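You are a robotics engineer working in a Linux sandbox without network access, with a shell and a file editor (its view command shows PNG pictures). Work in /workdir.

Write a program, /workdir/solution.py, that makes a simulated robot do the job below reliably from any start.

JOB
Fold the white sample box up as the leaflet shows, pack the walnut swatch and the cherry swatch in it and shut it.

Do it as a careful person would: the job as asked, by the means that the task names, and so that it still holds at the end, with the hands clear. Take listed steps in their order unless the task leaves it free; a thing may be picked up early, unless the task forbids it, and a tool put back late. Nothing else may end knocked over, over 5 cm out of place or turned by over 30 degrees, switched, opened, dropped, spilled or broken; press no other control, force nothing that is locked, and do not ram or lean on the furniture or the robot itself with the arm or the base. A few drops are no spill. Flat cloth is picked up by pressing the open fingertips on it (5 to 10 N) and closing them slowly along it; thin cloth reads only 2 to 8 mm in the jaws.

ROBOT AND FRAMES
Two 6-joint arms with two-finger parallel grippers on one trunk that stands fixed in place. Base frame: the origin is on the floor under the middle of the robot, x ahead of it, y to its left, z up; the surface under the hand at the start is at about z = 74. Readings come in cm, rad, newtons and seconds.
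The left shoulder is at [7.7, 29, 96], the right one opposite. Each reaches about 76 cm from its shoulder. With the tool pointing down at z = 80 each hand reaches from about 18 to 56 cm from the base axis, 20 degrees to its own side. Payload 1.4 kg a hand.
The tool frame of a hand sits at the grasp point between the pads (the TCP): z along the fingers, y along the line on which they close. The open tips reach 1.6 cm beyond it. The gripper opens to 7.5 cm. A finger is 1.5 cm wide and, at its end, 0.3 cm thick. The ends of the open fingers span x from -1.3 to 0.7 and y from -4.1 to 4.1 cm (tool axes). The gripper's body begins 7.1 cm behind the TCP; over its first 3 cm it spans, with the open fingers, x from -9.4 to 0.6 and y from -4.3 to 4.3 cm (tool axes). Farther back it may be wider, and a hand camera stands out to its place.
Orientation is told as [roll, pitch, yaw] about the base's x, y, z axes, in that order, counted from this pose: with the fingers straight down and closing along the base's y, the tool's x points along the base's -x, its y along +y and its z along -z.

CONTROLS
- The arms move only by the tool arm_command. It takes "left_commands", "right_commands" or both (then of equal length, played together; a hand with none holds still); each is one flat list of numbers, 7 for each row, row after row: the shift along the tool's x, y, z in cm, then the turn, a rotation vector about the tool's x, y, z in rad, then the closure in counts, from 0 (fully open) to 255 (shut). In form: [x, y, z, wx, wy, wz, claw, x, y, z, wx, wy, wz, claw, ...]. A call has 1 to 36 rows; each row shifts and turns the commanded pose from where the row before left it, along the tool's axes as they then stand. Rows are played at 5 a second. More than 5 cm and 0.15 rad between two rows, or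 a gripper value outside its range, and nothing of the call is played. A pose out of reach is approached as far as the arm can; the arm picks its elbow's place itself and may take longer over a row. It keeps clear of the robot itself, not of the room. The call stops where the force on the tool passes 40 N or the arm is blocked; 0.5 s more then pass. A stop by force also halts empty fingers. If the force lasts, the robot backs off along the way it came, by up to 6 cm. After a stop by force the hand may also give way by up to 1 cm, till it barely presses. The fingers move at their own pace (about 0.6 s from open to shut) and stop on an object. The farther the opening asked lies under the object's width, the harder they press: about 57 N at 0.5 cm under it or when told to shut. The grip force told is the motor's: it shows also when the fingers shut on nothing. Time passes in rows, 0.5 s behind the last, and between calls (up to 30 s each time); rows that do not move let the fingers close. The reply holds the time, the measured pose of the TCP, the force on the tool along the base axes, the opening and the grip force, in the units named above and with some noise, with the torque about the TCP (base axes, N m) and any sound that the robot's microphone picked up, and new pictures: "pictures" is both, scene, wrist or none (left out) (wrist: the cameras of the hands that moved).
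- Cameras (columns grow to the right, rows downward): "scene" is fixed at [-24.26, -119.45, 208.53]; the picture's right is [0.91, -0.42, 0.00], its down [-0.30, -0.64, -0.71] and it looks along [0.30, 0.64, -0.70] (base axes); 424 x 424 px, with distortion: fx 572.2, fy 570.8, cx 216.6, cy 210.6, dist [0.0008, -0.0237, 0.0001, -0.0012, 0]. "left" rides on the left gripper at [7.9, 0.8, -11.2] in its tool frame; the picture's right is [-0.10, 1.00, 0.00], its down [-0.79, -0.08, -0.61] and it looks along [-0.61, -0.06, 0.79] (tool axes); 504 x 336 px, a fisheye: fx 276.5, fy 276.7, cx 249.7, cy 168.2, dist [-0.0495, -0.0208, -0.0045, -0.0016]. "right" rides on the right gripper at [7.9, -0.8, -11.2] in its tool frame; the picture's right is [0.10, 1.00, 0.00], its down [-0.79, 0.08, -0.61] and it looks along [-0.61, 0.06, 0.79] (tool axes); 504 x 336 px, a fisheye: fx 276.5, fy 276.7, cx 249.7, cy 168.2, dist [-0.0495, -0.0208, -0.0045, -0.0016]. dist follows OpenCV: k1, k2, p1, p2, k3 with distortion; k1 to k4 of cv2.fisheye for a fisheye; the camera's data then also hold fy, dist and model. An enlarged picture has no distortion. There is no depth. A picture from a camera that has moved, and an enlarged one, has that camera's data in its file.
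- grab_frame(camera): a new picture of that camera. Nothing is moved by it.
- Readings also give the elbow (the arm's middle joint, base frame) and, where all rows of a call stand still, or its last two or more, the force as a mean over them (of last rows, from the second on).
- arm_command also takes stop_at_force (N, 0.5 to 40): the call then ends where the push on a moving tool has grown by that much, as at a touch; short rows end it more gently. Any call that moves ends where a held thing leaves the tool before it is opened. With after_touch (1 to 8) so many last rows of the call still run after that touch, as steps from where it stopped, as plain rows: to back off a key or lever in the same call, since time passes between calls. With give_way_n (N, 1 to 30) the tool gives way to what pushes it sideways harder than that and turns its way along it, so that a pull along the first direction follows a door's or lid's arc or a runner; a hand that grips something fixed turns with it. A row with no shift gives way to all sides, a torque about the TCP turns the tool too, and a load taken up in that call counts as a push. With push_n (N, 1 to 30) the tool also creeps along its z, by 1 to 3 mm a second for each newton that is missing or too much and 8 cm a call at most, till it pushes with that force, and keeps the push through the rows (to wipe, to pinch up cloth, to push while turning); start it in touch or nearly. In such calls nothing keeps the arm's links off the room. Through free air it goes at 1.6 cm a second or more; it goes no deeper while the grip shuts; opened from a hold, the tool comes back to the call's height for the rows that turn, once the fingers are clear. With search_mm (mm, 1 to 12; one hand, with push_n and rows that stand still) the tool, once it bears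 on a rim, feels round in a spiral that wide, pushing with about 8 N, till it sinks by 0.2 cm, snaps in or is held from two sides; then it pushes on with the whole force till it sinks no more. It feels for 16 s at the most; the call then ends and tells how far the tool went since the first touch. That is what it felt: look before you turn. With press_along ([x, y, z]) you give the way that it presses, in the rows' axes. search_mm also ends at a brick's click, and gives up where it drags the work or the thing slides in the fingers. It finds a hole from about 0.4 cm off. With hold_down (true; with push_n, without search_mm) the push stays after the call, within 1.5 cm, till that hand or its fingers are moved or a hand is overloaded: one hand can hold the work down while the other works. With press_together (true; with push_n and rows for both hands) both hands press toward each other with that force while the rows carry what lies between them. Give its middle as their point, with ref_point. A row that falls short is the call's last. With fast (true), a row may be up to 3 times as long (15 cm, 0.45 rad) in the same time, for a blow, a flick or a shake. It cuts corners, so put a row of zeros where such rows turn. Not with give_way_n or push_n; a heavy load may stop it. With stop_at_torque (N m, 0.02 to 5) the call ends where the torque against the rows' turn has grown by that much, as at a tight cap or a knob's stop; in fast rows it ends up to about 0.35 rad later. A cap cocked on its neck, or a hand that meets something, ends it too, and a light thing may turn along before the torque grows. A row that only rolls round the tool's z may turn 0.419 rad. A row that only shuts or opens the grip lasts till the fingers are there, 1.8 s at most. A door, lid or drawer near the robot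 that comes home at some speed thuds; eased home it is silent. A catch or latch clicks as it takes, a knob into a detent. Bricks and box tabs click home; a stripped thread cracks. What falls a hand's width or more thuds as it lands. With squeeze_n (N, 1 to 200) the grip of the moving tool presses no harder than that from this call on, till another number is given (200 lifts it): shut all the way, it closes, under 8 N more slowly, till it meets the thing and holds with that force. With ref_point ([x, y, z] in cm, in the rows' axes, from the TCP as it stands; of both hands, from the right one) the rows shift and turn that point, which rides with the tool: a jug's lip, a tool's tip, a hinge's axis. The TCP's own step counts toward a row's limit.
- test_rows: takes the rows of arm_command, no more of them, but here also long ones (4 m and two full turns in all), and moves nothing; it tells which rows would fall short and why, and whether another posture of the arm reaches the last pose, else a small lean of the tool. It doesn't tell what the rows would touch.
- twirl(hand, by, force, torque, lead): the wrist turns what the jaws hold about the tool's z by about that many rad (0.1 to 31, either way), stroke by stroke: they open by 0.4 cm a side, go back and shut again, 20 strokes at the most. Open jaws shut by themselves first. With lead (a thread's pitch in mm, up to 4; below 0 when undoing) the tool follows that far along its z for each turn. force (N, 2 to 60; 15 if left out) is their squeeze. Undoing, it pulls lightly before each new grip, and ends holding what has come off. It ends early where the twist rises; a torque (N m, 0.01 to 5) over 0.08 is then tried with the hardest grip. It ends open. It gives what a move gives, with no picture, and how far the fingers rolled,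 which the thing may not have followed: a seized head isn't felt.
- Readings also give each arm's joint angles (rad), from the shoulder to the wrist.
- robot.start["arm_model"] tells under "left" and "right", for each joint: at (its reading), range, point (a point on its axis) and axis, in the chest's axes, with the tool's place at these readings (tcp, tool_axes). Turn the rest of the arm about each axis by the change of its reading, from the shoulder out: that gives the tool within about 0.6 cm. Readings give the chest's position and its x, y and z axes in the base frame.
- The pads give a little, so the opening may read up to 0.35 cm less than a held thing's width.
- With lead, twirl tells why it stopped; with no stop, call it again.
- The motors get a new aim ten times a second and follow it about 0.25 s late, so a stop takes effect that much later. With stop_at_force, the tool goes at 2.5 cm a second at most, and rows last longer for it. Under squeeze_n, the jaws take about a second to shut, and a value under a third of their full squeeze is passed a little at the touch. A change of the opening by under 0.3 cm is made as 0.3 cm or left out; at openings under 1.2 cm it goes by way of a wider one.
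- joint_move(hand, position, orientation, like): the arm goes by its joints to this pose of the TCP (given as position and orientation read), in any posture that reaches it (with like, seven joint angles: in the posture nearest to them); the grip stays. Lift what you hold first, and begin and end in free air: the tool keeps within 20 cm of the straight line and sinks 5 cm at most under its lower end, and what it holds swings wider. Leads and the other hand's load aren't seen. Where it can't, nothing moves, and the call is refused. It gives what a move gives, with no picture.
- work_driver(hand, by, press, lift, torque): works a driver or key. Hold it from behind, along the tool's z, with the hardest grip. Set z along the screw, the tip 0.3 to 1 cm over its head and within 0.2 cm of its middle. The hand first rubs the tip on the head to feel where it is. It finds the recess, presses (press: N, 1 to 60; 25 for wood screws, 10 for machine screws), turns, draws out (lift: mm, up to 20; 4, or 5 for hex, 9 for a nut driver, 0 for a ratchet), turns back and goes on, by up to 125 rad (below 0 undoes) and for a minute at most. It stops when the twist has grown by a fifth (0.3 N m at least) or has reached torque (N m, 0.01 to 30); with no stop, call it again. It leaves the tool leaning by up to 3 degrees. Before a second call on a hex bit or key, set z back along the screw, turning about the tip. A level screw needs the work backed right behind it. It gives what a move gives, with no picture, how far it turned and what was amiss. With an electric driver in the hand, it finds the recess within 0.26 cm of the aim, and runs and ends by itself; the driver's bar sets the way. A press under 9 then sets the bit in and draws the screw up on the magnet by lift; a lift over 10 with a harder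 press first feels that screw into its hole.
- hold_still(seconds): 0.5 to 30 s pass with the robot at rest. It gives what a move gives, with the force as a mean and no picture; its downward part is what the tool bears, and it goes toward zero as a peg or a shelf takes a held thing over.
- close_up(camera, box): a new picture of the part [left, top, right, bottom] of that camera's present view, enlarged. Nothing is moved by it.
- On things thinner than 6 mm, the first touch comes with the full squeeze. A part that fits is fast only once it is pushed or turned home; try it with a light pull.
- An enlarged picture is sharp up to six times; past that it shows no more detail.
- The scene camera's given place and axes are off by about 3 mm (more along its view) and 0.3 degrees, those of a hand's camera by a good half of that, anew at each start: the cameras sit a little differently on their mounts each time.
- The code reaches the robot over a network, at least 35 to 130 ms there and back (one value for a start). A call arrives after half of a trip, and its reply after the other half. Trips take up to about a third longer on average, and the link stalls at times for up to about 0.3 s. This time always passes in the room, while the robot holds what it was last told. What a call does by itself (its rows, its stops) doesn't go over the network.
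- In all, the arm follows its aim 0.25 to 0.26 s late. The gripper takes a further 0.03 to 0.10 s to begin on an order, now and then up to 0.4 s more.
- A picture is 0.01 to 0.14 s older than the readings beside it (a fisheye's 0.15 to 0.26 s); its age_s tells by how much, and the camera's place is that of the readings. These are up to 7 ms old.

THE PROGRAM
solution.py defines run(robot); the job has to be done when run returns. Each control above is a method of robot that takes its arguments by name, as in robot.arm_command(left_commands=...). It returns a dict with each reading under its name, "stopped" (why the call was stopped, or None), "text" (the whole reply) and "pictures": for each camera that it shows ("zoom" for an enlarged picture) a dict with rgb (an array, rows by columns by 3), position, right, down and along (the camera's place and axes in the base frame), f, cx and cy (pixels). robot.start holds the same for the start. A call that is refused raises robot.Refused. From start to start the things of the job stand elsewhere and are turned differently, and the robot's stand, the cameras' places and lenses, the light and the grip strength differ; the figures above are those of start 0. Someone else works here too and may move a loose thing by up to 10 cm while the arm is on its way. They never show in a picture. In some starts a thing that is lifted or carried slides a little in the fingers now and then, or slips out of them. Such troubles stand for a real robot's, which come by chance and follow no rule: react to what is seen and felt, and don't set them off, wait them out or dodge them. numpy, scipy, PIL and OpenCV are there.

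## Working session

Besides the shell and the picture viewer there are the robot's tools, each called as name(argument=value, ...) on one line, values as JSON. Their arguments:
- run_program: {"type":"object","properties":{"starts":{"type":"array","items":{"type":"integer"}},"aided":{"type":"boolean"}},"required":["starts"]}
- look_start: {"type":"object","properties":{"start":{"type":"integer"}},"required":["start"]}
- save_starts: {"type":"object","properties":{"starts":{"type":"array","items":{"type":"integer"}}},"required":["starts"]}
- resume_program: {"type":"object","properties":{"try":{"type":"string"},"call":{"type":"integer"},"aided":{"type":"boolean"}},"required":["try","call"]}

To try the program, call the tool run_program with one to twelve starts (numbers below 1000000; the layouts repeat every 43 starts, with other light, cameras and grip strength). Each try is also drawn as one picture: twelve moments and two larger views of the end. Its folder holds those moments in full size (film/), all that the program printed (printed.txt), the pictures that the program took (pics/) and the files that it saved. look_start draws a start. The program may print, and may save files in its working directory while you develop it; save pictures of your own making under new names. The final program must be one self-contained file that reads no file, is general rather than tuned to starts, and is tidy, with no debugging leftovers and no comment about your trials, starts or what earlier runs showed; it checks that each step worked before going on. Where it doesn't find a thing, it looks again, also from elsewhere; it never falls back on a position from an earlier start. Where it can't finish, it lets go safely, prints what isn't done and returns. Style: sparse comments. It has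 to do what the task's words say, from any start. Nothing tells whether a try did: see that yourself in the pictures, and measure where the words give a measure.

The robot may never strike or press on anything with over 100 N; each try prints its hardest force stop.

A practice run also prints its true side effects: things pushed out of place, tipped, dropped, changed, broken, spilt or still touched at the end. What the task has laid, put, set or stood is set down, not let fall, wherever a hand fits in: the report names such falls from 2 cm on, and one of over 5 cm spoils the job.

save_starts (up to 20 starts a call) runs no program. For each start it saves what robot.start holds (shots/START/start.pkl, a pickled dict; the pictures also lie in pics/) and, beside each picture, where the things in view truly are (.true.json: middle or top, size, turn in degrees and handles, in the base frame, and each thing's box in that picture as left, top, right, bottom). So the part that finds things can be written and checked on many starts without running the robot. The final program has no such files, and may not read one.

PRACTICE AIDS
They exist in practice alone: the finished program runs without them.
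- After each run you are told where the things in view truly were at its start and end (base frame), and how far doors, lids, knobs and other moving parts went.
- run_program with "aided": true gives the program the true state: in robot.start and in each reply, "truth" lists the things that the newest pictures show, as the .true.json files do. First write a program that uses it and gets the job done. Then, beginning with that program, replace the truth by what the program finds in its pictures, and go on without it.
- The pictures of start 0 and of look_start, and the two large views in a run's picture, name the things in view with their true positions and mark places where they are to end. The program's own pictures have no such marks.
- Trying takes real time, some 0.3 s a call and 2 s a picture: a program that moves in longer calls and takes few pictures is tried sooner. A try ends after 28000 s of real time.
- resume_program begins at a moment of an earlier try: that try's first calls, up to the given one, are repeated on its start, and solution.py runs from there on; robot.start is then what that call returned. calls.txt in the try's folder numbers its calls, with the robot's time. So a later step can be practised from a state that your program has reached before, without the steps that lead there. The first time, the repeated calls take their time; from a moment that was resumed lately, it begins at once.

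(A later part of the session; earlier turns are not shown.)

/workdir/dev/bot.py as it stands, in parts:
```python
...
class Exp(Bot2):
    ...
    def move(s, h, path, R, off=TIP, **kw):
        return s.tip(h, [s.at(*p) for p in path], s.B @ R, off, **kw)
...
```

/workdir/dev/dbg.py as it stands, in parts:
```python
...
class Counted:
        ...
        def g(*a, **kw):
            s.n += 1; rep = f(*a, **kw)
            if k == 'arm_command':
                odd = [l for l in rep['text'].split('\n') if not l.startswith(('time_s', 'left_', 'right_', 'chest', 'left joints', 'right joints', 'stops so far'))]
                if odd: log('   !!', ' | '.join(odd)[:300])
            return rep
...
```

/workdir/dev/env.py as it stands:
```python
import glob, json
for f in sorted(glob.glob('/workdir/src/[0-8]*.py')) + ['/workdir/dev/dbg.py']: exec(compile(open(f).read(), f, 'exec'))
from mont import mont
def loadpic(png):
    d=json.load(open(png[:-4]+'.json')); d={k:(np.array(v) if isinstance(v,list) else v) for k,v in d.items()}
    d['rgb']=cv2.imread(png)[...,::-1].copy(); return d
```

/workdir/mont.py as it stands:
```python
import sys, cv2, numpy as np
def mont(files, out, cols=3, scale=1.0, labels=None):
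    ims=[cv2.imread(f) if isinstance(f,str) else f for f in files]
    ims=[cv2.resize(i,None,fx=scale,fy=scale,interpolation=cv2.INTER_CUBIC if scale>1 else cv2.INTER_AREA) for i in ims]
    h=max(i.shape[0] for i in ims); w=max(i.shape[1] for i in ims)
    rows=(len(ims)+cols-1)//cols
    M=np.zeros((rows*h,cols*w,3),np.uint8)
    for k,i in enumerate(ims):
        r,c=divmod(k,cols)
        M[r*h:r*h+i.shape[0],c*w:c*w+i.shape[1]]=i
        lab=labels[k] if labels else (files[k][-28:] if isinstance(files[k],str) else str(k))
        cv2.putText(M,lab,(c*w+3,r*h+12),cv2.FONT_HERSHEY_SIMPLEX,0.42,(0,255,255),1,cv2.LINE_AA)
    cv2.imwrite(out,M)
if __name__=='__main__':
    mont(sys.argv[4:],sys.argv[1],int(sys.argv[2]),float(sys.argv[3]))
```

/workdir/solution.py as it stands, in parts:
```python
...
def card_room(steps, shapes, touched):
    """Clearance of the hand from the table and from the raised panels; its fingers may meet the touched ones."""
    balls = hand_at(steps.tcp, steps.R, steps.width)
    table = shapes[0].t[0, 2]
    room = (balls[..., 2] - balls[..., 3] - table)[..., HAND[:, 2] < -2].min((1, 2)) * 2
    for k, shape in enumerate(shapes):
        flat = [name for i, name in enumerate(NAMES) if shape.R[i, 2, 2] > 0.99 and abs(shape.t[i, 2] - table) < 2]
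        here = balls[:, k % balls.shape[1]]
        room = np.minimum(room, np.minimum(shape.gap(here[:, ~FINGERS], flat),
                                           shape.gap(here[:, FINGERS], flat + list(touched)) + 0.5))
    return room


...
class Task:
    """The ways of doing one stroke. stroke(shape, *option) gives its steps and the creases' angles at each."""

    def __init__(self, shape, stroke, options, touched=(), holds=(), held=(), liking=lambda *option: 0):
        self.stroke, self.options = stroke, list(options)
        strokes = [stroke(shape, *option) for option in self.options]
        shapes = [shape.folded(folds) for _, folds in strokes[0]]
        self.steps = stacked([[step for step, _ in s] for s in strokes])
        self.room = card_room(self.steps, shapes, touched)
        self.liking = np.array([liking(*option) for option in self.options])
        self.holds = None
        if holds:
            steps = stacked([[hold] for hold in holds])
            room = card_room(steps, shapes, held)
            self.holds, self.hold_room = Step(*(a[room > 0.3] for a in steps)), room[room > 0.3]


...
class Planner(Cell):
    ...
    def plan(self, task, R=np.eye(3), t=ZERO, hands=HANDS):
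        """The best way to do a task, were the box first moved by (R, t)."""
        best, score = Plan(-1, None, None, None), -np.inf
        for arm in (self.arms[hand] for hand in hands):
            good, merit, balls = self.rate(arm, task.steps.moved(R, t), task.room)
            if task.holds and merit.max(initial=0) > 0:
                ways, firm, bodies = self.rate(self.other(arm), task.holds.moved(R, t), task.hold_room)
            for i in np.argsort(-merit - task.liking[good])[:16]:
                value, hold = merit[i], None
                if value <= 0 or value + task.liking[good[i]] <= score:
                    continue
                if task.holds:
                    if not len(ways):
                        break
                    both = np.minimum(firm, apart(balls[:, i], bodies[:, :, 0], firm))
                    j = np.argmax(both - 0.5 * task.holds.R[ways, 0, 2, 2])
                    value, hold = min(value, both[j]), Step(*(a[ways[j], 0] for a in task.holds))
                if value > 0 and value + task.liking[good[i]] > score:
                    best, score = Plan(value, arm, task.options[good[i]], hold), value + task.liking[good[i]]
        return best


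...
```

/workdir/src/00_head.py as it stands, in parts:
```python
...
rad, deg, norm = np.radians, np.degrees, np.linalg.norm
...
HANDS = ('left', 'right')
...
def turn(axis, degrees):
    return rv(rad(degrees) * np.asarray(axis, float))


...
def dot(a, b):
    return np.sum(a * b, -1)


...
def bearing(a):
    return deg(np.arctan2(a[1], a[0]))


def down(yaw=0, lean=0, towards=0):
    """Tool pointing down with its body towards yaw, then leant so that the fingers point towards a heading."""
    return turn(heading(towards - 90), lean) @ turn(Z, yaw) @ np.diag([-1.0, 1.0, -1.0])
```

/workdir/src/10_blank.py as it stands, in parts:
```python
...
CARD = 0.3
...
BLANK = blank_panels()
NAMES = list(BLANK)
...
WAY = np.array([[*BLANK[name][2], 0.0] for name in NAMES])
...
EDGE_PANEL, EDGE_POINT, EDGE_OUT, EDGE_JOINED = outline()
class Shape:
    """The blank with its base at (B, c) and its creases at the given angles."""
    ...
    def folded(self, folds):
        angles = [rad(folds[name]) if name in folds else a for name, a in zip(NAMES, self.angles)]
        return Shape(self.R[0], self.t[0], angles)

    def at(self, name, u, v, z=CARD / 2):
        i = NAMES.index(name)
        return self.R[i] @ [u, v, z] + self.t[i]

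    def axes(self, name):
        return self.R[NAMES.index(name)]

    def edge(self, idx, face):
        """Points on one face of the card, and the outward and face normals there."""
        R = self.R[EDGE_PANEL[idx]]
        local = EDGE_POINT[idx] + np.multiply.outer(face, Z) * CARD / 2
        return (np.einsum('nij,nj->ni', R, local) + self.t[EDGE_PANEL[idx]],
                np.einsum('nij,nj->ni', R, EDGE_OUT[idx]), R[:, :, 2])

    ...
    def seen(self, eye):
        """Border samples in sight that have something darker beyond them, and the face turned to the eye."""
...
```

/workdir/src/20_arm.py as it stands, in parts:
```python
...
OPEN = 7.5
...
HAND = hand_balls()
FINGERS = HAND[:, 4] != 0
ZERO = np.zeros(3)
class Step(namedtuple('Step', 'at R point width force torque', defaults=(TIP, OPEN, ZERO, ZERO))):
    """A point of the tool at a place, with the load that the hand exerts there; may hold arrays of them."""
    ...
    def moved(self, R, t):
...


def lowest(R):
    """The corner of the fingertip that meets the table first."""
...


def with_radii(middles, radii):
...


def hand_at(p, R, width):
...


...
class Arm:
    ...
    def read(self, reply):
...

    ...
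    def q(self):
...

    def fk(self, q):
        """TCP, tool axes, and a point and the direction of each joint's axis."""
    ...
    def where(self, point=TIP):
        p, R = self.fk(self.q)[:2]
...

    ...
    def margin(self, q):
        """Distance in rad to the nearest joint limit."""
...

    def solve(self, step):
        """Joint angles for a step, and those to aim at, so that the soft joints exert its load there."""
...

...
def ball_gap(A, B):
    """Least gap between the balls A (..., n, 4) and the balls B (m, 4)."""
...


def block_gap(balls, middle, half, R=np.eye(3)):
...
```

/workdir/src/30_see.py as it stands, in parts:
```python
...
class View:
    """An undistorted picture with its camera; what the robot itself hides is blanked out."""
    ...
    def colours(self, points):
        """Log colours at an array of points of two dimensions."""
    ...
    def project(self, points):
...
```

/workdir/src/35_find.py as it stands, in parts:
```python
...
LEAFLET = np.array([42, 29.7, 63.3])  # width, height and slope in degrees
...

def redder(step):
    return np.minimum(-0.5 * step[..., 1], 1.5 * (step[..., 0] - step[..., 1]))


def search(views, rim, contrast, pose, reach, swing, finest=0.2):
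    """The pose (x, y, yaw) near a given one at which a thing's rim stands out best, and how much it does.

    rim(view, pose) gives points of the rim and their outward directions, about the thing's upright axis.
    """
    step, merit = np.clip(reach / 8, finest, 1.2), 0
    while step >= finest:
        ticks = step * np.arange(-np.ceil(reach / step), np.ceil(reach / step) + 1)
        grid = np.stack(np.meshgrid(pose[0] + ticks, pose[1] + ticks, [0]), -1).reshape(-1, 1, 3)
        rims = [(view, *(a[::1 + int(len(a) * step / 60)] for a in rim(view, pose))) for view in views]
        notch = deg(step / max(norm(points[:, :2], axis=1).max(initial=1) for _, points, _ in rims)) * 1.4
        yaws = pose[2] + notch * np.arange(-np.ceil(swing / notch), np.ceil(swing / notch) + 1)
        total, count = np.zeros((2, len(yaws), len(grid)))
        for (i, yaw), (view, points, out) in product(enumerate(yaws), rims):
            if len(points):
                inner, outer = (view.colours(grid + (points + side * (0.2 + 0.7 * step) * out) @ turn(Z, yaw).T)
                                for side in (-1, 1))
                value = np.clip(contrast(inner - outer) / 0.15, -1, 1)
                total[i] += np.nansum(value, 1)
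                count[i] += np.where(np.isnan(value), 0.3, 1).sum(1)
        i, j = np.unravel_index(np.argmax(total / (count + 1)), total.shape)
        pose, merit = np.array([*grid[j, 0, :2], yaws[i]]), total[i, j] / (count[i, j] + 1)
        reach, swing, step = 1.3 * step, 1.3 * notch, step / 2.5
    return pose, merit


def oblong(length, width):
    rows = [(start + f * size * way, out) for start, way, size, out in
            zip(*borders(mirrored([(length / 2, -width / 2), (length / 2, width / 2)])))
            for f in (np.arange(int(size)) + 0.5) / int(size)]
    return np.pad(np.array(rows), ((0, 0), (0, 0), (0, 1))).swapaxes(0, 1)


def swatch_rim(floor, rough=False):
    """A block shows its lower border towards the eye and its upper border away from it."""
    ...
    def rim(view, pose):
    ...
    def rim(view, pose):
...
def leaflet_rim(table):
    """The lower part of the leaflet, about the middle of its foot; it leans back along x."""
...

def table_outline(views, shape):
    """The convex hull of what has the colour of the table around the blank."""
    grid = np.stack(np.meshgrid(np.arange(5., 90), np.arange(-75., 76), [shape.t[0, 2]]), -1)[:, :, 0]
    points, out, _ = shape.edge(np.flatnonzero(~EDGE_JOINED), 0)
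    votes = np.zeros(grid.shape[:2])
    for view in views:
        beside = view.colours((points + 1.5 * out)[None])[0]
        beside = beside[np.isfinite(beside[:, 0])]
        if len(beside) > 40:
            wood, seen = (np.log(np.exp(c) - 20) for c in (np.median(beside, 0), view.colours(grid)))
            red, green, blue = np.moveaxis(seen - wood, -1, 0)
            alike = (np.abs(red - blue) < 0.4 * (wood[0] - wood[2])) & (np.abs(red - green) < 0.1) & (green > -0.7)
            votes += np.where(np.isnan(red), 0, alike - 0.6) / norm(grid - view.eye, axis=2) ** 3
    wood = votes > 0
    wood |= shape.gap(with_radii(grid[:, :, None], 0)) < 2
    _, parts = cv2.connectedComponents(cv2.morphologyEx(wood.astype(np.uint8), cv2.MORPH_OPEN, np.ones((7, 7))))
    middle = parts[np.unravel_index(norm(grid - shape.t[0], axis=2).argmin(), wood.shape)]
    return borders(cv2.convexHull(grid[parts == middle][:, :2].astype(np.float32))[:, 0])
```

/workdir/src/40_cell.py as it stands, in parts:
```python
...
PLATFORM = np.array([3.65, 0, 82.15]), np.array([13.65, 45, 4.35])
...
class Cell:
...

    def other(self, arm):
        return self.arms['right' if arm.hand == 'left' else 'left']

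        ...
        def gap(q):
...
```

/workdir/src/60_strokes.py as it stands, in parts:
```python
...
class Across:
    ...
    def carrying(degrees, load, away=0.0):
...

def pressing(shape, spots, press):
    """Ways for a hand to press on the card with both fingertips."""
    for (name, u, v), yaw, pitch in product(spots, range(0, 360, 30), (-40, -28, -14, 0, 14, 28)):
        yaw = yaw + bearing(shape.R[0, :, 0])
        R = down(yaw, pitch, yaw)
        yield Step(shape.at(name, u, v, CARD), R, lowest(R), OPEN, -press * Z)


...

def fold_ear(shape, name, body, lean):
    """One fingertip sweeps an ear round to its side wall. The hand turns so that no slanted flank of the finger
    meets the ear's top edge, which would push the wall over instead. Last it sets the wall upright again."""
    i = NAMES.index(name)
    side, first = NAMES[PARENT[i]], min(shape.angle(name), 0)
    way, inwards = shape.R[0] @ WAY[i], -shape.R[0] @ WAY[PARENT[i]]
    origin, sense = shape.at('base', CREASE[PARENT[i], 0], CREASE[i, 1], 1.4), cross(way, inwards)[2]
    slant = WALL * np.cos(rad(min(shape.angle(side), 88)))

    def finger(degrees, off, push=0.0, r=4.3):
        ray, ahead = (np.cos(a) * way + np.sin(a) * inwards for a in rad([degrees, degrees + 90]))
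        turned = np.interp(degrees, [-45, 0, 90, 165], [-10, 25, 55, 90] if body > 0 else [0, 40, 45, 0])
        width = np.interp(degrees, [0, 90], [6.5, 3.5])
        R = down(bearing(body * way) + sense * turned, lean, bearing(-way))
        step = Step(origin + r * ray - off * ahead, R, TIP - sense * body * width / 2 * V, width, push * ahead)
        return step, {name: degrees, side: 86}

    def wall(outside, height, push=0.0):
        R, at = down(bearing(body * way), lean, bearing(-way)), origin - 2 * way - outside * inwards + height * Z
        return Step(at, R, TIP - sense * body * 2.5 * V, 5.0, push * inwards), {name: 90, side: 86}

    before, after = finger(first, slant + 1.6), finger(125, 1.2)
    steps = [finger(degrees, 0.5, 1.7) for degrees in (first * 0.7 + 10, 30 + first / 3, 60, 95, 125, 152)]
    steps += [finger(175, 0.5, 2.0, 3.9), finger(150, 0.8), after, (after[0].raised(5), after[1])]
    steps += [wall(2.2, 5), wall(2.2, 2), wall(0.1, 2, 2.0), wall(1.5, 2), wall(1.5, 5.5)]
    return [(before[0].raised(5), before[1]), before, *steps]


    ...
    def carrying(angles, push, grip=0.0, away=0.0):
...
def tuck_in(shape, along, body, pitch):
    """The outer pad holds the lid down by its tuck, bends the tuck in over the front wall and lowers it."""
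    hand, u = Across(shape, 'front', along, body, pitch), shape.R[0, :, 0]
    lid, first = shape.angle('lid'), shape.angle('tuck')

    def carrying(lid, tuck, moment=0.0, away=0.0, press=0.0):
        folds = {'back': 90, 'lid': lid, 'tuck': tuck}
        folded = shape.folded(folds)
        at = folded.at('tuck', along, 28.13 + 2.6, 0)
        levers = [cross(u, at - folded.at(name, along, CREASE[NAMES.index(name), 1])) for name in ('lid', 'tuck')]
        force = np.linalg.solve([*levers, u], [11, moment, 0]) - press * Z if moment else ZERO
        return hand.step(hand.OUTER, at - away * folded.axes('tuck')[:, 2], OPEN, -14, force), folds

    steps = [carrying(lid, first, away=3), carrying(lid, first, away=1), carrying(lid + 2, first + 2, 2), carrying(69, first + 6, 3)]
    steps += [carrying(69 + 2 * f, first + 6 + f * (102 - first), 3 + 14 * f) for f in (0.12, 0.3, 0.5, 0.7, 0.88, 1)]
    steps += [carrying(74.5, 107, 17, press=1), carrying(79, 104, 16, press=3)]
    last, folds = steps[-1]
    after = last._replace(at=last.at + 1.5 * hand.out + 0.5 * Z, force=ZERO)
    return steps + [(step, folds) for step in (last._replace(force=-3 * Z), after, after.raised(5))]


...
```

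View /workdir/view/o.png

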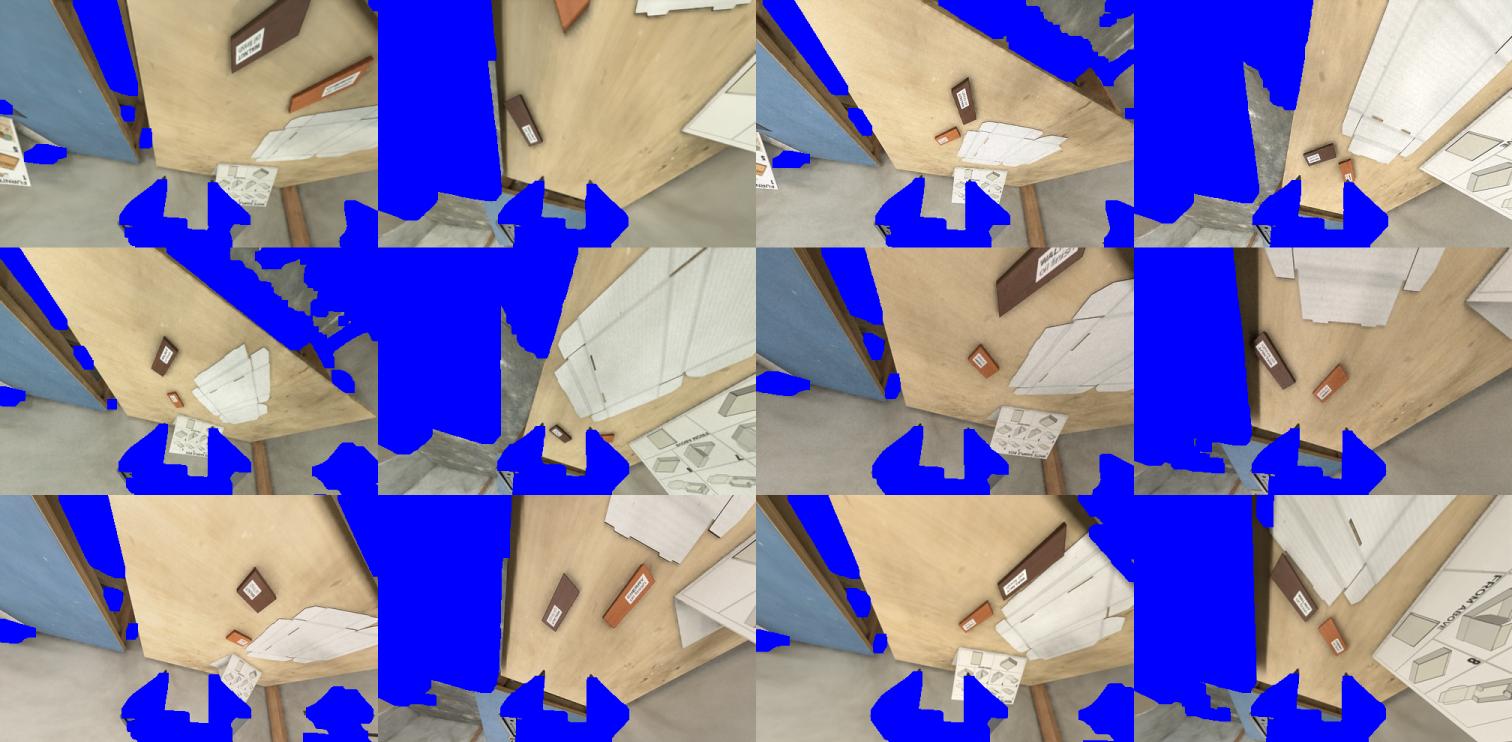

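```bash
cd /workdir; python3 - <<'E'
s=open('src/35_find.py').read()
a=s.index('def redder'); b=s.index('def oblong')
s=s[:a]+'''def redder(step):
    return np.maximum(np.minimum(-0.6 * step[..., 1], 2 * (step[..., 0] - step[..., 1])), -0.03)


def search(views, rim, contrast, pose, reach, swing, finest=0.2, allowed=lambda places: True):
    """The pose (x, y, yaw) near a given one at which a thing's rim stands out best, and how much it does.

    rim(view, pose) gives points of the rim and their outward directions, about the thing's upright axis.
    """
    step, merit = np.clip(reach / 8, finest, 1.0), 0
    while step >= finest:
        ticks = step * np.arange(-np.ceil(reach / step), np.ceil(reach / step) + 1)
        grid = np.stack(np.meshgrid(pose[0] + ticks, pose[1] + ticks, [0]), -1).reshape(-1, 1, 3)
        rims = [(view, *(a[::1 + int(len(a) * step / 60)] for a in rim(view, pose))) for view in views]
        notch = deg(step / max(norm(points[:, :2], axis=1).max(initial=1) for _, points, _ in rims)) * 1.4
        yaws = pose[2] + notch * np.arange(-np.ceil(swing / notch), np.ceil(swing / notch) + 1)
        total, count = np.zeros((2, len(yaws), len(grid)))
        for (i, yaw), (view, points, out) in product(enumerate(yaws), rims):
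            if len(points):
                inner, outer = (view.colours(grid + (points + off * out) @ turn(Z, yaw).T)
                                for off in (-0.2 - 0.5 * step, 0.2 + step))
                value = np.clip(contrast(inner - outer) / 0.15, -1, 1)
                total[i] += np.nansum(value, 1)
                count[i] += np.where(np.isnan(value), 0.5, 1).sum(1)
        score = np.where(allowed(grid[:, 0]), total / (count + 1), -1)
        i, j = np.unravel_index(score.argmax(), score.shape)
        pose, merit = np.array([*grid[j, 0, :2], yaws[i]]), score[i, j]
        reach, swing, step = 1.5 * step, 1.5 * notch, step / 2.4
    return pose, merit


'''+s[b:]
open('src/35_find.py','w').write(s)
E
cat >> dev/env.py <<'E'
def truths(s):
    d=json.load(open(glob.glob(f'/workdir/shots/{s}/pics/*scene.true.json')[0])); d=d if isinstance(d,list) else d['things']
    return {t['name']:t for t in d}
def unfish(pic, f=117.):
    K=np.array([[pic['f'],0,pic['cx']],[0,pic['fy'],pic['cy']],[0,0,1.]]); P=np.array([[f,0,252],[0,f,252],[0,0,1.]])
    m=cv2.fisheye.initUndistortRectifyMap(K,np.array(pic['dist'],float),np.eye(3),P,(504,504),cv2.CV_32FC1)
    return dict(pic,rgb=cv2.remap(pic['rgb'],*m,cv2.INTER_LINEAR),f=f,cx=252,cy=252)
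E
cat > dev/p3.py <<'E'
exec(open('dev/env.py').read())
import warnings; warnings.simplefilter('ignore')
for s in (1,3,9,14,34,38):
    views,scene=pickle.load(open(f'runs/063_start{s}/survey.pkl','rb')); T=truths(s)
    tr=[np.array([*T[n]['centre'][:2],T[n]['yaw']]) for n in ('walnut swatch','cherry swatch')]
    for i in (2,3,6,7):
        v=View(views[i][1],[]); got=[]; out=''
        for k in range(3):
            p,m=search([v],swatch_rim(74,True),redder,np.array([42,-12,0.]),32,90,0.4,lambda g:np.all([norm(g[:,:2]-q[:2],axis=1)>6 for q in got]+[g[:,0]>17,g[:,1]>-42],0))
            p,m=search([v],swatch_rim(74),redder,p,1.5,12,0.15); got.append(p)
            j=np.argmin([norm(p[:2]-t[:2]) for t in tr]); out+=' | %s m%.2f d%4.1f a%4.0f'%('wc'[j],m,norm(p[:2]-tr[j][:2]),(p[2]-tr[j][2]+90)%180-90)
        print(s,views[i][0][0],i,out)
E
python3 - < dev/p3.py
```

```text
1 l 2  | c m0.90 d 1.0 a  -2 | w m0.58 d 1.9 a  -2 | w m0.20 d57.1 a  12
1 r 3  | w m0.85 d 0.1 a   1 | c m0.89 d 0.8 a  -0 | c m0.35 d12.9 a -28
1 r 6  | w m0.80 d 0.5 a   1 | w m0.50 d 5.8 a   4 | c m0.39 d 1.0 a   3
1 l 7  | c m0.62 d 0.5 a  -3 | c m0.18 d35.7 a -44 | c m0.37 d50.8 a  33
3 l 2  | c m0.77 d 3.4 a  -0 | w m0.60 d 2.9 a   1 | w m0.32 d 4.3 a -38
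3 r 3  | w m0.97 d 0.7 a   2 | c m0.86 d 1.0 a   2 | w m0.37 d 5.7 a -53
3 l 6  | c m0.28 d34.2 a -39 | w m0.40 d15.7 a  54 | c m0.42 d 7.0 a  47
3 r 7  | c m0.67 d 1.2 a   2 | w m0.92 d 0.6 a   4 | w m0.49 d 5.1 a   1
9 r 2  | w m0.97 d 1.1 a  -5 | c m0.35 d 4.3 a -30 | w m0.41 d48.7 a -74
9 l 3  | c m0.43 d 2.6 a  -2 | w m0.46 d 2.6 a  -2 | w m0.44 d36.8 a -69
9 l 6  | w m0.39 d37.5 a  79 | c m0.21 d50.7 a  24 | c m0.21 d21.0 a  51
9 r 7  | w m0.70 d 0.4 a  -5 | c m0.53 d 2.1 a  -6 | w m0.48 d39.2 a  78
14 l 2  | w m0.36 d10.2 a -33 | c m0.73 d 7.3 a   9 | w m0.21 d 2.5 a  30
14 r 3  | c m0.96 d 1.9 a  -0 | w m0.77 d 2.0 a  -1 | c m0.45 d 6.4 a  -0
14 l 6  | c m0.55 d 3.7 a   1 | c m0.26 d40.0 a -55 | c m0.26 d 8.8 a  36
14 r 7  | c m0.87 d 1.1 a  -3 | w m0.77 d 1.6 a  -1 | c m0.48 d 5.4 a  -8
34 r 2  | w m0.97 d 1.9 a  -7 | c m0.84 d 2.5 a  -8 | w m0.48 d 6.4 a  -6
34 l 3  | w m0.75 d 2.0 a  -7 | c m0.84 d 1.2 a -10 | c m0.23 d 5.5 a -80
34 l 6  | c m0.81 d 3.1 a  -5 | c m0.47 d31.0 a   8 | c m0.56 d 8.8 a  -5
34 r 7  | c m0.92 d 2.2 a  -5 | w m0.96 d 1.4 a  -4 | c m0.40 d14.8 a -16
38 r 2  | w m0.97 d 1.9 a  -2 | c m0.56 d 3.1 a   4 | w m0.61 d 4.4 a   8
38 l 3  | c m0.70 d 2.2 a  -3 | w m0.56 d 5.2 a  -0 | c m0.48 d 4.8 a -12
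38 l 6  | c m0.27 d31.1 a -51 | c m0.31 d23.9 a -53 | c m0.28 d18.8 a -53
38 r 7  | w m0.89 d 1.5 a  -3 | c m0.69 d 1.3 a  -4 | w m0.63 d 5.9 a   0
```

```bash
cd /workdir; cat > dev/p4.py <<'E'
exec(open('dev/env.py').read())
import warnings; warnings.simplefilter('ignore')
G={}; ims=[]
for s in range(40):
    st_=pickle.load(open(f'shots/{s}/start.pkl','rb')); T=truths(s); b=T['white sample box']
    vs=[View(st_['pictures']['scene'],[])]; hs=[View(unfish(st_['pictures'][h]),[]) for h in HANDS]
    S=Shape(turn(Z,b['yaw']),np.array([*b['centre'][:2],74]),np.zeros(len(NAMES)))
    lp,m=search(vs+hs,leaflet_rim(74),paler,np.array([*(S.t[0,:2]+[26,4]),0.]),20,30,0.4,lambda g:S.gap(with_radii(g[:,None]+74*Z,0))>2.5)
    lp,m=search(vs,leaflet_rim(74),paler,lp,3,6,0.2)
    hull=table_outline(vs+hs,S)
    P=hull[0]; near=P[:,0].min(); right=P[:,1].min()
    G[s]=dict(leaflet=lp,near=near,right=right)
    print(s,lp.round(1),'%.2f'%m,near,right)
    im=vs[0].rgb[...,::-1].copy(); pts,_=leaflet_rim(74)(None,None)
    for p in vs[0].project(pts@turn(Z,lp[2]).T+[*lp[:2],0])[0]: cv2.circle(im,tuple(p.astype(int)),2,(255,0,0),-1)
    cv2.polylines(im,[vs[0].project(np.c_[P,np.full(len(P),74)])[0].astype(np.int32)],True,(0,255,0),2)
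    ims.append(cv2.resize(im,(200,200),interpolation=cv2.INTER_AREA))
cv2.imwrite('view/o.png',np.vstack([np.hstack(ims[i:i+8]) for i in range(0,40,8)]))
pickle.dump(G,open('dev/geo.pkl','wb'))
E
python3 - < dev/p4.py | paste - - 
```

```text
0 [57.3 22.7  6.8] 0.57 15.0 -46.0	1 [60.6 25.2 13.5] 0.76 14.0 -40.0
2 [ 68.2  15.6 -12.1] 0.92 22.0 -19.0	3 [71.2 12.9 11.3] 0.86 25.0 -18.0
4 [54.2 26.9  0.8] 0.80 15.0 -51.0	5 [56.7 24.1  0. ] 0.87 9.0 -45.0
6 [73.7 15.6 -1.7] 0.88 26.0 -14.0	7 [69.5 20.9 16.5] 0.86 23.0 -50.0
8 [ 65.5   6.3 -12.7] 0.98 21.0 -22.0	9 [75.2 -0.7 -2.4] 0.93 26.0 -43.0
10 [59.5 18.4  9.7] 0.93 18.0 -21.0	11 [66.9 29.3  6. ] 0.93 25.0 -14.0
12 [ 59.7  19.5 -13.5] 0.91 12.0 -57.0	13 [54.1 20.9 -3.8] 0.94 18.0 -2.0
14 [49.1 32.5 11.8] 0.63 5.0 -8.0	15 [74.5 23.8  5.7] 0.87 29.0 -31.0
16 [65.4 14.7  0. ] 0.94 17.0 -53.0	17 [56.4 24.8 -3.6] 0.93 10.0 -45.0
18 [54.5 29.2  1.6] 0.94 12.0 -7.0	19 [56.7 15.6  3.1] 0.90 12.0 -44.0
20 [66.3 23.4 -6. ] 0.90 22.0 -6.0	21 [56.   7.2  5.7] 0.76 14.0 -5.0
22 [63.8  8.1 -2.8] 0.82 16.0 -21.0	23 [60.7 15.2  0. ] 0.89 19.0 -46.0
24 [74.7 11.7  0.2] 0.88 26.0 -45.0	25 [56.7 17.7 -8.5] 0.53 8.0 -56.0
26 [61.9 21.5  9.7] 0.87 17.0 -20.0	27 [53.9 33.1  6. ] 0.93 11.0 -4.0
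28 [54.3 11.7 -1.6] 0.61 16.0 3.0	29 [64.2 24.   5.3] 0.94 16.0 -52.0
30 [66.  15.7 -6.1] 0.91 19.0 -52.0	31 [69.  28.7 -5.3] 0.97 16.0 -44.0
32 [63.5 19.8 -5.7] 0.81 21.0 -8.0	33 [60.1  4.9 20.4] 0.92 11.0 -58.0
34 [ 57.8  26.  -13. ] 0.67 14.0 5.0	35 [76.8  2.5 -1.6] 0.90 26.0 -12.0
36 [55.   9.8  3. ] 0.50 15.0 -66.0	37 [66.8 34.3  9.7] 0.69 24.0 -9.0
38 [51.2  7.6  8.2] 0.66 11.0 -9.0	39 [71.2 17.3  2.2] 0.90 23.0 -14.0
```

View /workdir/view/o.png

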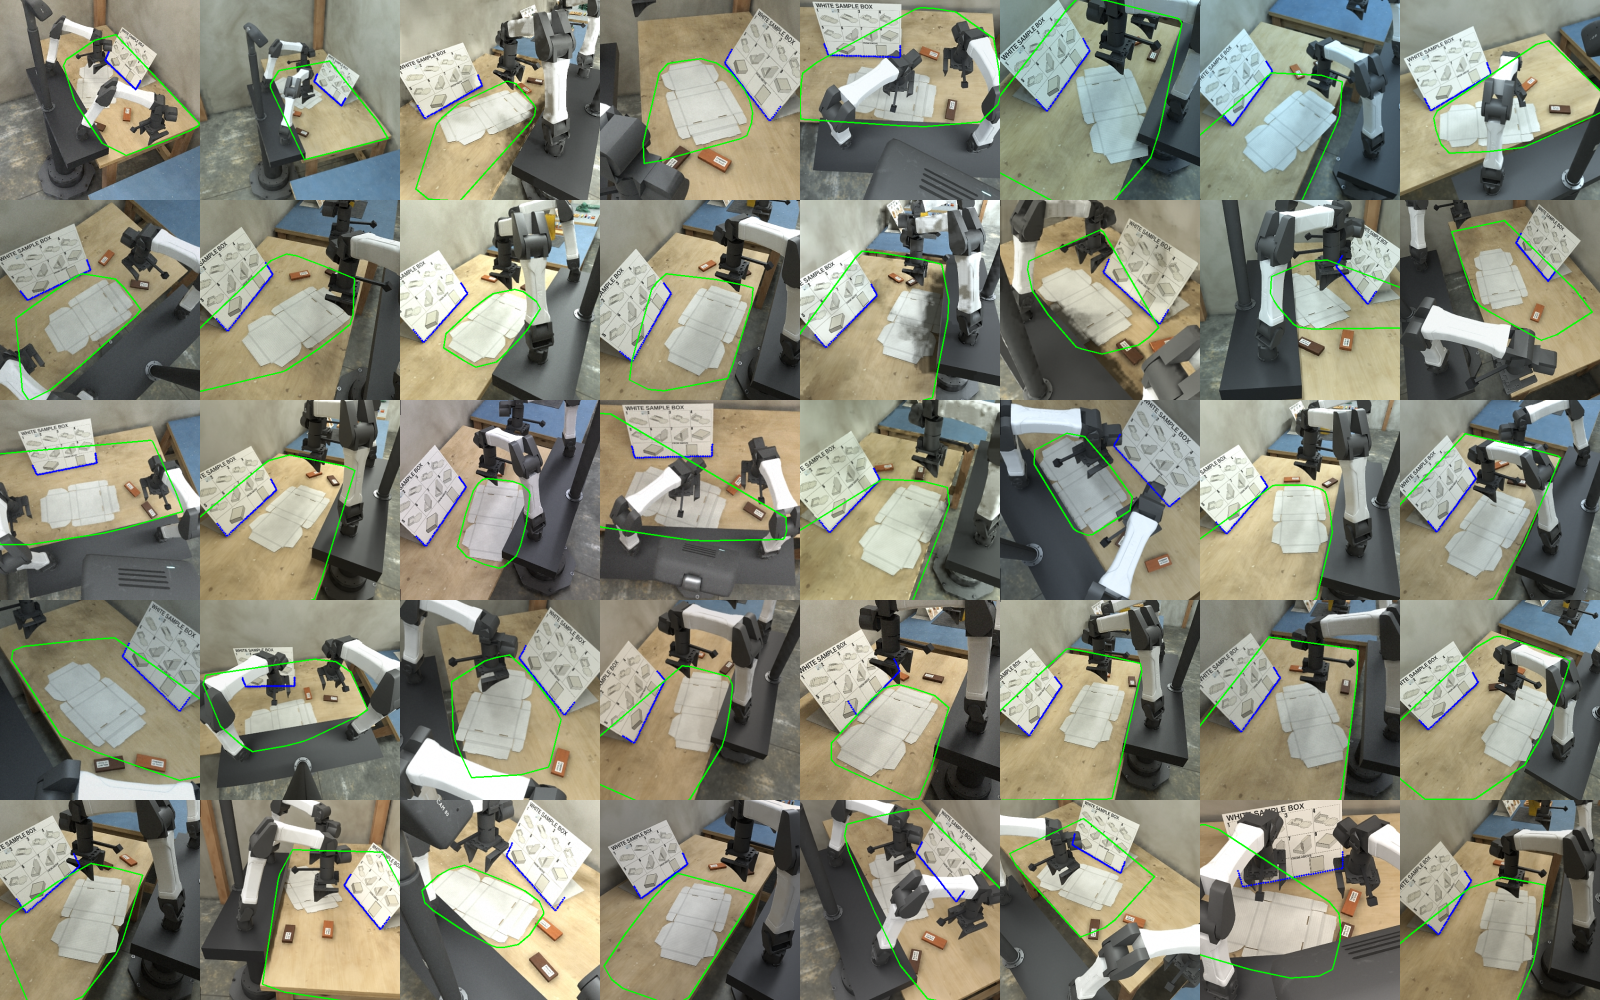

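```bash
cd /workdir
cat > src/50_plan.py <<'E'
# Planning

AMPLE = 1.5
OUTLINE = [0, 12, 24, 27, 32, 35, 36, 38, 41, 42, 44, 49]
RIM = np.flatnonzero(~EDGE_JOINED)[::3]
FEET = [('base', u, v) for u in (-8, 8) for v in (-7, 7)] + [('lid', u, v) for u in (-6, 6) for v in (15, 25)]


def card_room(steps, shapes, touched):
    """Clearance of the hand from the table and from the raised panels; its fingers may meet the touched ones."""
    balls = hand_at(steps.tcp, steps.R, steps.width)
    table = shapes[0].t[0, 2]
    room = (balls[..., 2] - balls[..., 3] - table)[..., HAND[:, 2] < -2].min((1, 2)) * 2
    for k, shape in enumerate(shapes):
        here, flat = balls[:, k % balls.shape[1]], shape.flat()
        room = np.minimum(room, np.minimum(shape.gap(here[:, ~FINGERS], flat),
                                           shape.gap(here[:, FINGERS], flat + list(touched)) + 0.5))
    return room


def apart(worker, helpers, firm):
    """Gap between a working arm and each helping one; a rough pass leaves the likeliest for a fine one."""
    rough = ball_gap(helpers[0][:, OUTLINE], worker[0, 1::3][:, OUTLINE].reshape(-1, 4))
    near, gaps = np.argsort(-np.minimum(rough - 1.5, firm) - 0.01 * rough)[:20], np.full(len(rough), -1.0)
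    gaps[near] = np.min([ball_gap(b[near], a[::-2].reshape(-1, 4)) for a, b in zip(worker, helpers)], 0) - 0.8
    return gaps


class Task:
    """The ways of doing one stroke. stroke(shape, *option) gives its steps and the creases' angles at each.

    The other hand does the helper's task meanwhile, and comes nearest at that task's step numbered nearest.
    """

    def __init__(self, shape, stroke, options, touched=(), liking=lambda *option: 0, helper=None, nearest=0):
        self.stroke, self.options, self.helper, self.nearest = stroke, list(options), helper, nearest
        strokes = [stroke(shape, *option) for option in self.options]
        shapes = [shape.folded(folds) for _, folds in strokes[0]]
        self.steps = Step(*(np.array([[step[i] for step, _ in s] for s in strokes], float) for i in range(6)))
        self.room = card_room(self.steps, shapes, touched)
        self.liking = np.array([liking(*option) for option in self.options], float)
        if helper:
            room = card_room(Step(*(a[:, :1] for a in helper.steps)), shapes, ())
            helper.room = np.minimum(helper.room, room)

    def way(self, shape, option):
        return [step for step, _ in self.stroke(shape, *option)]


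Plan = namedtuple('Plan', 'merit arm option help')


class Planner(Cell):

    def rate(self, arm, task, R=np.eye(3), t=ZERO):
        """The ways that this arm can take, their merits, and its balls as they stand and as they are commanded."""
        good = np.flatnonzero(task.room > 0)
        steps = Step(*(a[good] for a in task.steps)).moved(R, t)
        q, aim = arm.solve(steps)
        merit = np.minimum(task.room[good], 10 * np.minimum(arm.margin(q), arm.margin(aim)).min(1) - 0.3)
        good, q, aim, width, merit = (a[merit > 0] for a in (good, q, aim, steps.width, merit))
        (p, R), (to, To) = arm.fk(q)[:2], arm.fk(aim)[:2]
        twist = np.arccos(np.minimum((np.sum(R * To, (2, 3)) - 1) / 2, 1))
        strain = np.maximum(norm(to - p, axis=2) / 11.5, twist / 0.35)
        balls = np.stack([arm.balls(q, width), arm.balls(aim, width)])
        room = [8 * (1 - strain), block_gap(balls, *PLATFORM).min(0) - 0.5]
        room += [block_gap(balls[0], *block) - 0.3 for block in self.things.values()]
        return good, np.minimum(np.min(room, (0, 2), initial=AMPLE), merit), balls

    def plan(self, task, R=np.eye(3), t=ZERO):
        """The best way to do a task, were the box first moved by (R, t)."""
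        best, score, helper = Plan(-1, None, None, None), -np.inf, task.helper
        for arm in self.arms.values():
            good, merit, balls = self.rate(arm, task, R, t)
            if helper and merit.max(initial=0) > 0:
                ways, firm, bodies = self.rate(self.other(arm), helper, R, t)
                if not len(ways):
                    continue
            for i in np.argsort(-merit - task.liking[good])[:16]:
                value, liking, option = merit[i], task.liking[good[i]], None
                if value > 0 and worth(value, liking) > score and helper:
                    both = np.minimum(firm, apart(balls[:, i], bodies[:, :, helper.nearest], firm))
                    j = np.argmax(worth(both, helper.liking[ways]))
                    value, option = min(value, both[j]), helper.options[ways[j]]
                if value > 0 and worth(value, liking) > score:
                    best, score = Plan(value, arm, task.options[good[i]], option), worth(value, liking)
        return best

    def stands(self, shape, R, t):
        """Room that the box would have on the table, were it moved by (R, t)."""
        feet = np.array([shape.at(*foot) for foot in FEET if foot[0] in shape.flat()]) @ R.T + t
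        rim = with_radii(shape.edge(RIM, 0 * RIM)[0] @ R.T + t, 0)
        return min(self.inland(feet).min(), *(block_gap(rim, *block) for block in (PLATFORM, *self.things.values())))

    def moves(self, shape):
        """Shifts and turns that take the box to other places without pushing anything, the smallest first."""
        centre, yaw = shape.t[0], bearing(shape.R[0, :, 0])
        turns = (np.arange(-45, 91, 15) - yaw + 180) % 360 - 180 if 'lid' in shape.flat() else [0]
        moves = [(np.array([x, y, centre[2]]) - centre, angle)
                 for x, y, angle in product(np.arange(25, 50, 2.), np.arange(-22, 23, 4.), turns)]
        least = min(self.stands(shape, np.eye(3), ZERO) - 0.3, 0.8)
        for way, angle in sorted(moves, key=lambda move: norm(move[0]) + abs(move[1]) / 3):
            if all(self.stands(shape, *motion(centre, f * way, f * angle)) > room
                   for f, room in ((1, 1.8), (0.75, least), (0.5, least), (0.25, least))):
                yield way, angle

    def best_move(self, tasks):
        """The smallest move of the box after which most of these tasks, in their order, are well within reach."""
        shape, best, score = self.box.shape(), None, 0
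        for way, angle in self.moves(shape):
            R, t = motion(shape.t[0], way, angle)
            value = 0
            for task in tasks:
                merit = self.plan(task, R, t).merit
                value += 1 if merit > 0.9 else max(merit, 0)
                if merit < 0.9:
                    break
            if value > score + 0.1:
                best, score = (way, angle), value
            if score == len(tasks):
                break
        return best


def worth(merit, liking):
    return merit + liking + 3 * np.minimum(merit - 0.6, 0)


def motion(centre, way, angle):
    R = turn(Z, angle)
    return R, centre + way - R @ centre


E
python3 - <<'E'
s=open('/workdir/src/10_blank.py').read()
s=s.replace('''    def axes(self, name):''','''    def flat(self):
        """The panels that lie on the table."""
        return [name for name, R, t in zip(NAMES, self.R, self.t) if R[2, 2] > 0.99 and abs(t[2] - self.t[0, 2]) < 2]

    def axes(self, name):''')
open('/workdir/src/10_blank.py','w').write(s)
s=open('/workdir/src/60_strokes.py').read()
a=s.index('def pressing('); b=s.index('def fold_ear')
s=s[:a]+'''def press(shape, spot, force, width, yaw, lean, towards):
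    """The fingertips hold the card down; the directions are counted from the box's u."""
    own = bearing(shape.R[0, :, 0])
    R = down(own + yaw, lean, own + towards)
    return [(Step(shape.at(*spot, CARD), R, lowest(R), width, -force * Z), {})]


'''+s[b:]
open('/workdir/src/60_strokes.py','w').write(s)
s=open('/workdir/src/40_cell.py').read()
s=s.replace('''    def other(self, arm):''','''    def inland(self, points):
        """How far points lie within the table's edges; under the robot these cannot be seen."""
        start, _, _, out = self.top
        return (dot(start, out) - np.maximum(points[..., :2], [20, -np.inf]) @ out.T).min(-1)

    def other(self, arm):''')
open('/workdir/src/40_cell.py','w').write(s)
s=open('/workdir/src/35_find.py').read()
s=s.replace('''def table_outline(''','''def leaflet_block(pose, table, width=LEAFLET[0]):
    R = turn(Z, pose[2]) @ turn(V, -LEAFLET[2])
    return np.array([*pose[:2], table]) + R @ [LEAFLET[1] / 2, 0, -3], np.array([LEAFLET[1] / 2, width / 2, 3]), R


def table_outline(''')
open('/workdir/src/35_find.py','w').write(s)
E
cat > src/65_tasks.py <<'E'
# Tasks: each stroke with the ways in which it may be done

ALONG = {'inner': (-2.4, -1.2, 0, 1.2, 2.4), 'side': (-5.5, -3, 0, 3, 5.5), 'wing': (19.3, 21, 22.8, 24.5),
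         'tuck': (-5.5, -3, 0, 3, 5.5)}
PITCHES = (-28, -14, 0, 14, 28)
FRONT, LID = ['front', 'top', 'inner'], ['back', 'lid', 'tuck']
SIDES, WINGS = ['far side', 'near side'], ['far wing', 'near wing']
EARS = ['near back ear', 'far back ear', 'near front ear', 'far front ear']


def upright(spot, force, width, yaw, lean, towards):
    return 0.5 * np.cos(rad(lean))


def pressing(shape, spots, force):
    """A hand holds the card down with both fingertips."""
    ways = product(spots, range(0, 360, 30), (-40, *PITCHES))
    return Task(shape, press, [(spot, force, OPEN, yaw, pitch, yaw) for spot, yaw, pitch in ways], liking=upright)


def leaning(shape, spots, force, towards):
    """A hand holds the card down with shut fingers while it leans out of the other one's way."""
    ways = product(spots, [force], [0.0], range(0, 360, 45), (20, 35), (towards - 35, towards, towards + 35))
    return Task(shape, press, ways, liking=upright)


def nipping(shape, name):
    along = ALONG[name.split()[-1]]
    return Task(shape, nip, product([name], along, (1, -1), PITCHES), [name],
                lambda name, at, body, pitch: -abs(pitch) / 40 - abs(at - np.mean(along)) / 50)


def sweeping(shape, name, limit):
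    kind, out = name.split()[-1], WAY[NAMES.index(name), 0]
    spots, force = {'side': ([('base', out * u, v) for u in (-5, -1.5) for v in (-6, -3, 0, 3, 6)], 25),
                    'wing': ([('lid', out * u, v) for u in (-5, -1.5) for v in (17, 19.5, 22, 25)], 20),
                    'tuck': ([('lid', u, v) for u in (-4.5, 0, 4.5) for v in (16, 18)], 20)}[kind]
    ways = product([name], [limit], ALONG[kind], (1, -1), PITCHES, ((0, 0), (12, 12), (12, 32)))
    return Task(shape, sweep, ways, [name], lambda *way: way[5][0] / 40 - abs(way[4]) / 60, pressing(shape, spots, force))


def turning_in(shape, name):
    end, side = WAY[NAMES.index(name), 1], BLANK[name][0]
    ways = [(name, 1, lean) for lean in (5, 15, 24)] + [(name, -1, lean) for lean in (18, 25, 32)]
    return Task(shape, fold_ear, ways, [name, side], lambda name, body, lean: 0.2 * body - abs(lean - 20) / 100,
                pressing(shape, [('base', u, -end * v) for u in (-4, 0, 4) for v in (2, 6, 10)], 16))


def fronting(shape, stroke):
    return Task(shape, stroke, product((-2.2, 0, 2.2), (1, -1), PITCHES), FRONT + EARS[2:],
                lambda along, body, pitch: -abs(pitch) / 60 - abs(along) / 20,
                leaning(shape, [('base', 0, v) for v in (3, 5.5)], 25, -90))


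def in_base(shape):
    return leaning(shape, [('base', u, v) for u in (-4, 0, 4) for v in (-2, 1.5)], 14, 90)


def lifting(shape):
    return Task(shape, lift_lid, product(WINGS, (1, -1), (0, 8, 16)), WINGS, helper=in_base(shape))


def swinging(shape, home):
    helper = in_base(shape)
    if home:
        helper = Task(shape.folded({'back': 90, 'lid': 62}), tuck_in, product((-3, 0, 3), (1, -1), PITCHES), FRONT + LID,
                      lambda along, body, pitch: -abs(pitch) / 40 - abs(along) / 10, nearest=5)
    return Task(shape, swing_lid, product((-3, 0, 3), range(-90, 91, 30), (48, 55), [home]), LID,
                lambda along, yaw, lean, home: lean / 50 - abs(along) / 20, helper)


E
python3 - <<'E'
s=open('/workdir/src/60_strokes.py').read()
s=s.replace('''    steps = [carrying(lid, first, away=3), carrying(lid, first, away=1), carrying(lid + 2, first + 2, 2), carrying(69, first + 6, 3)]
''','''    steps = [(hand.step(hand.OUTER, shape.at('base', along, v, z), 0.0, -35), {'back': 45, 'lid': 0})
             for v, z in ((-10.5, 7), (-9.6, 2.2), (-8.7, 2.2), (-14, 7), (-13, 13))]
    steps += [carrying(lid, first, away=3), carrying(lid, first, away=1), carrying(lid + 2, first + 2, 2)]
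    steps += [carrying(69, first + 6, 3)]
''')
open('/workdir/src/60_strokes.py','w').write(s)
E
cat > dev/f1.py <<'E'
exec(open('dev/env.py').read())
class R0: start=pickle.load(open('shots/11/start.pkl','rb'))
c=Planner(R0); S0=Shape(np.eye(3),74*Z,np.zeros(len(NAMES)))
UP={'near side':88,'far side':88}; EA=UP|{e:90 for e in EARS}; FR=EA|{k:90 for k in FRONT}; WI=FR|{w:92 for w in WINGS}|{'tuck':53}
F=S0.folded; t=time.time()
T={}
for n in SIDES:
    o={} if n=='far side' else {'far side':88,'far front ear':-30,'far back ear':-30}
    T['nip '+n]=(F(o),nipping(F(o),n)); T['sweep '+n]=(F(o|{n:15}),sweeping(F(o|{n:15}),n,180))
for n in EARS: S=F(UP|{e:-30 for e in EARS}); T[n]=(S,turning_in(S,n))
T['nip inner']=(F(EA),nipping(F(EA),'inner')); S=F(EA|{'inner':12}); T['raise']=(S,fronting(S,raise_front)); S=F(EA|{'front':47,'top':35,'inner':18}); T['roll']=(S,fronting(S,roll_front))
for n in WINGS+['tuck']:
    o=FR|({} if n=='far wing' else {'far wing':92})
    T['nip '+n]=(F(o),nipping(F(o),n)); T['sweep '+n]=(F(o|{n:15}),sweeping(F(o|{n:15}),n,108 if n=='tuck' else 180))
T['lift']=(F(WI),lifting(F(WI))); S=F(WI|{'back':14}); T['swing']=(S,swinging(S,False)); S=F(WI|{'back':34}); T['shut']=(S,swinging(S,True))
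print('built %.1f s'%(time.time()-t))
xs=np.arange(25,50,2.); ys=np.arange(-22,23,4.); ws=np.arange(-45,91,15)
M={}
for k,(S,task) in T.items():
    t=time.time(); M[k]=np.array([[[c.plan(task,turn(Z,w),np.array([x,y,0.])).merit for w in ws] for y in ys] for x in xs]); print(k,'%.0f ms'%(1000*(time.time()-t)/M[k].size),(M[k]>0.9).sum(),(M[k]>0.3).sum(),'max %.2f'%M[k].max(),flush=True)
pickle.dump(M,open('dev/M.pkl','wb'))
E
time python3 - < dev/f1.py
```

```text
built 6.5 s
nip far side 10 ms 973 1104 max 1.50
sweep far side 109 ms 627 843 max 1.50
nip near side 11 ms 907 1053 max 1.50
sweep near side 148 ms 185 561 max 1.50
near back ear 8 ms 447 536 max 1.50
far back ear 9 ms 564 638 max 1.50
near front ear 10 ms 463 572 max 1.50
far front ear 9 ms 477 523 max 1.50
nip inner 3 ms 0 0 max 0.12
raise 25 ms 96 290 max 1.50
roll 21 ms 165 332 max 1.45
Still running in the background as job /tmp/bash_jobs.1000/4c79370ded71 (pid 8226).
```

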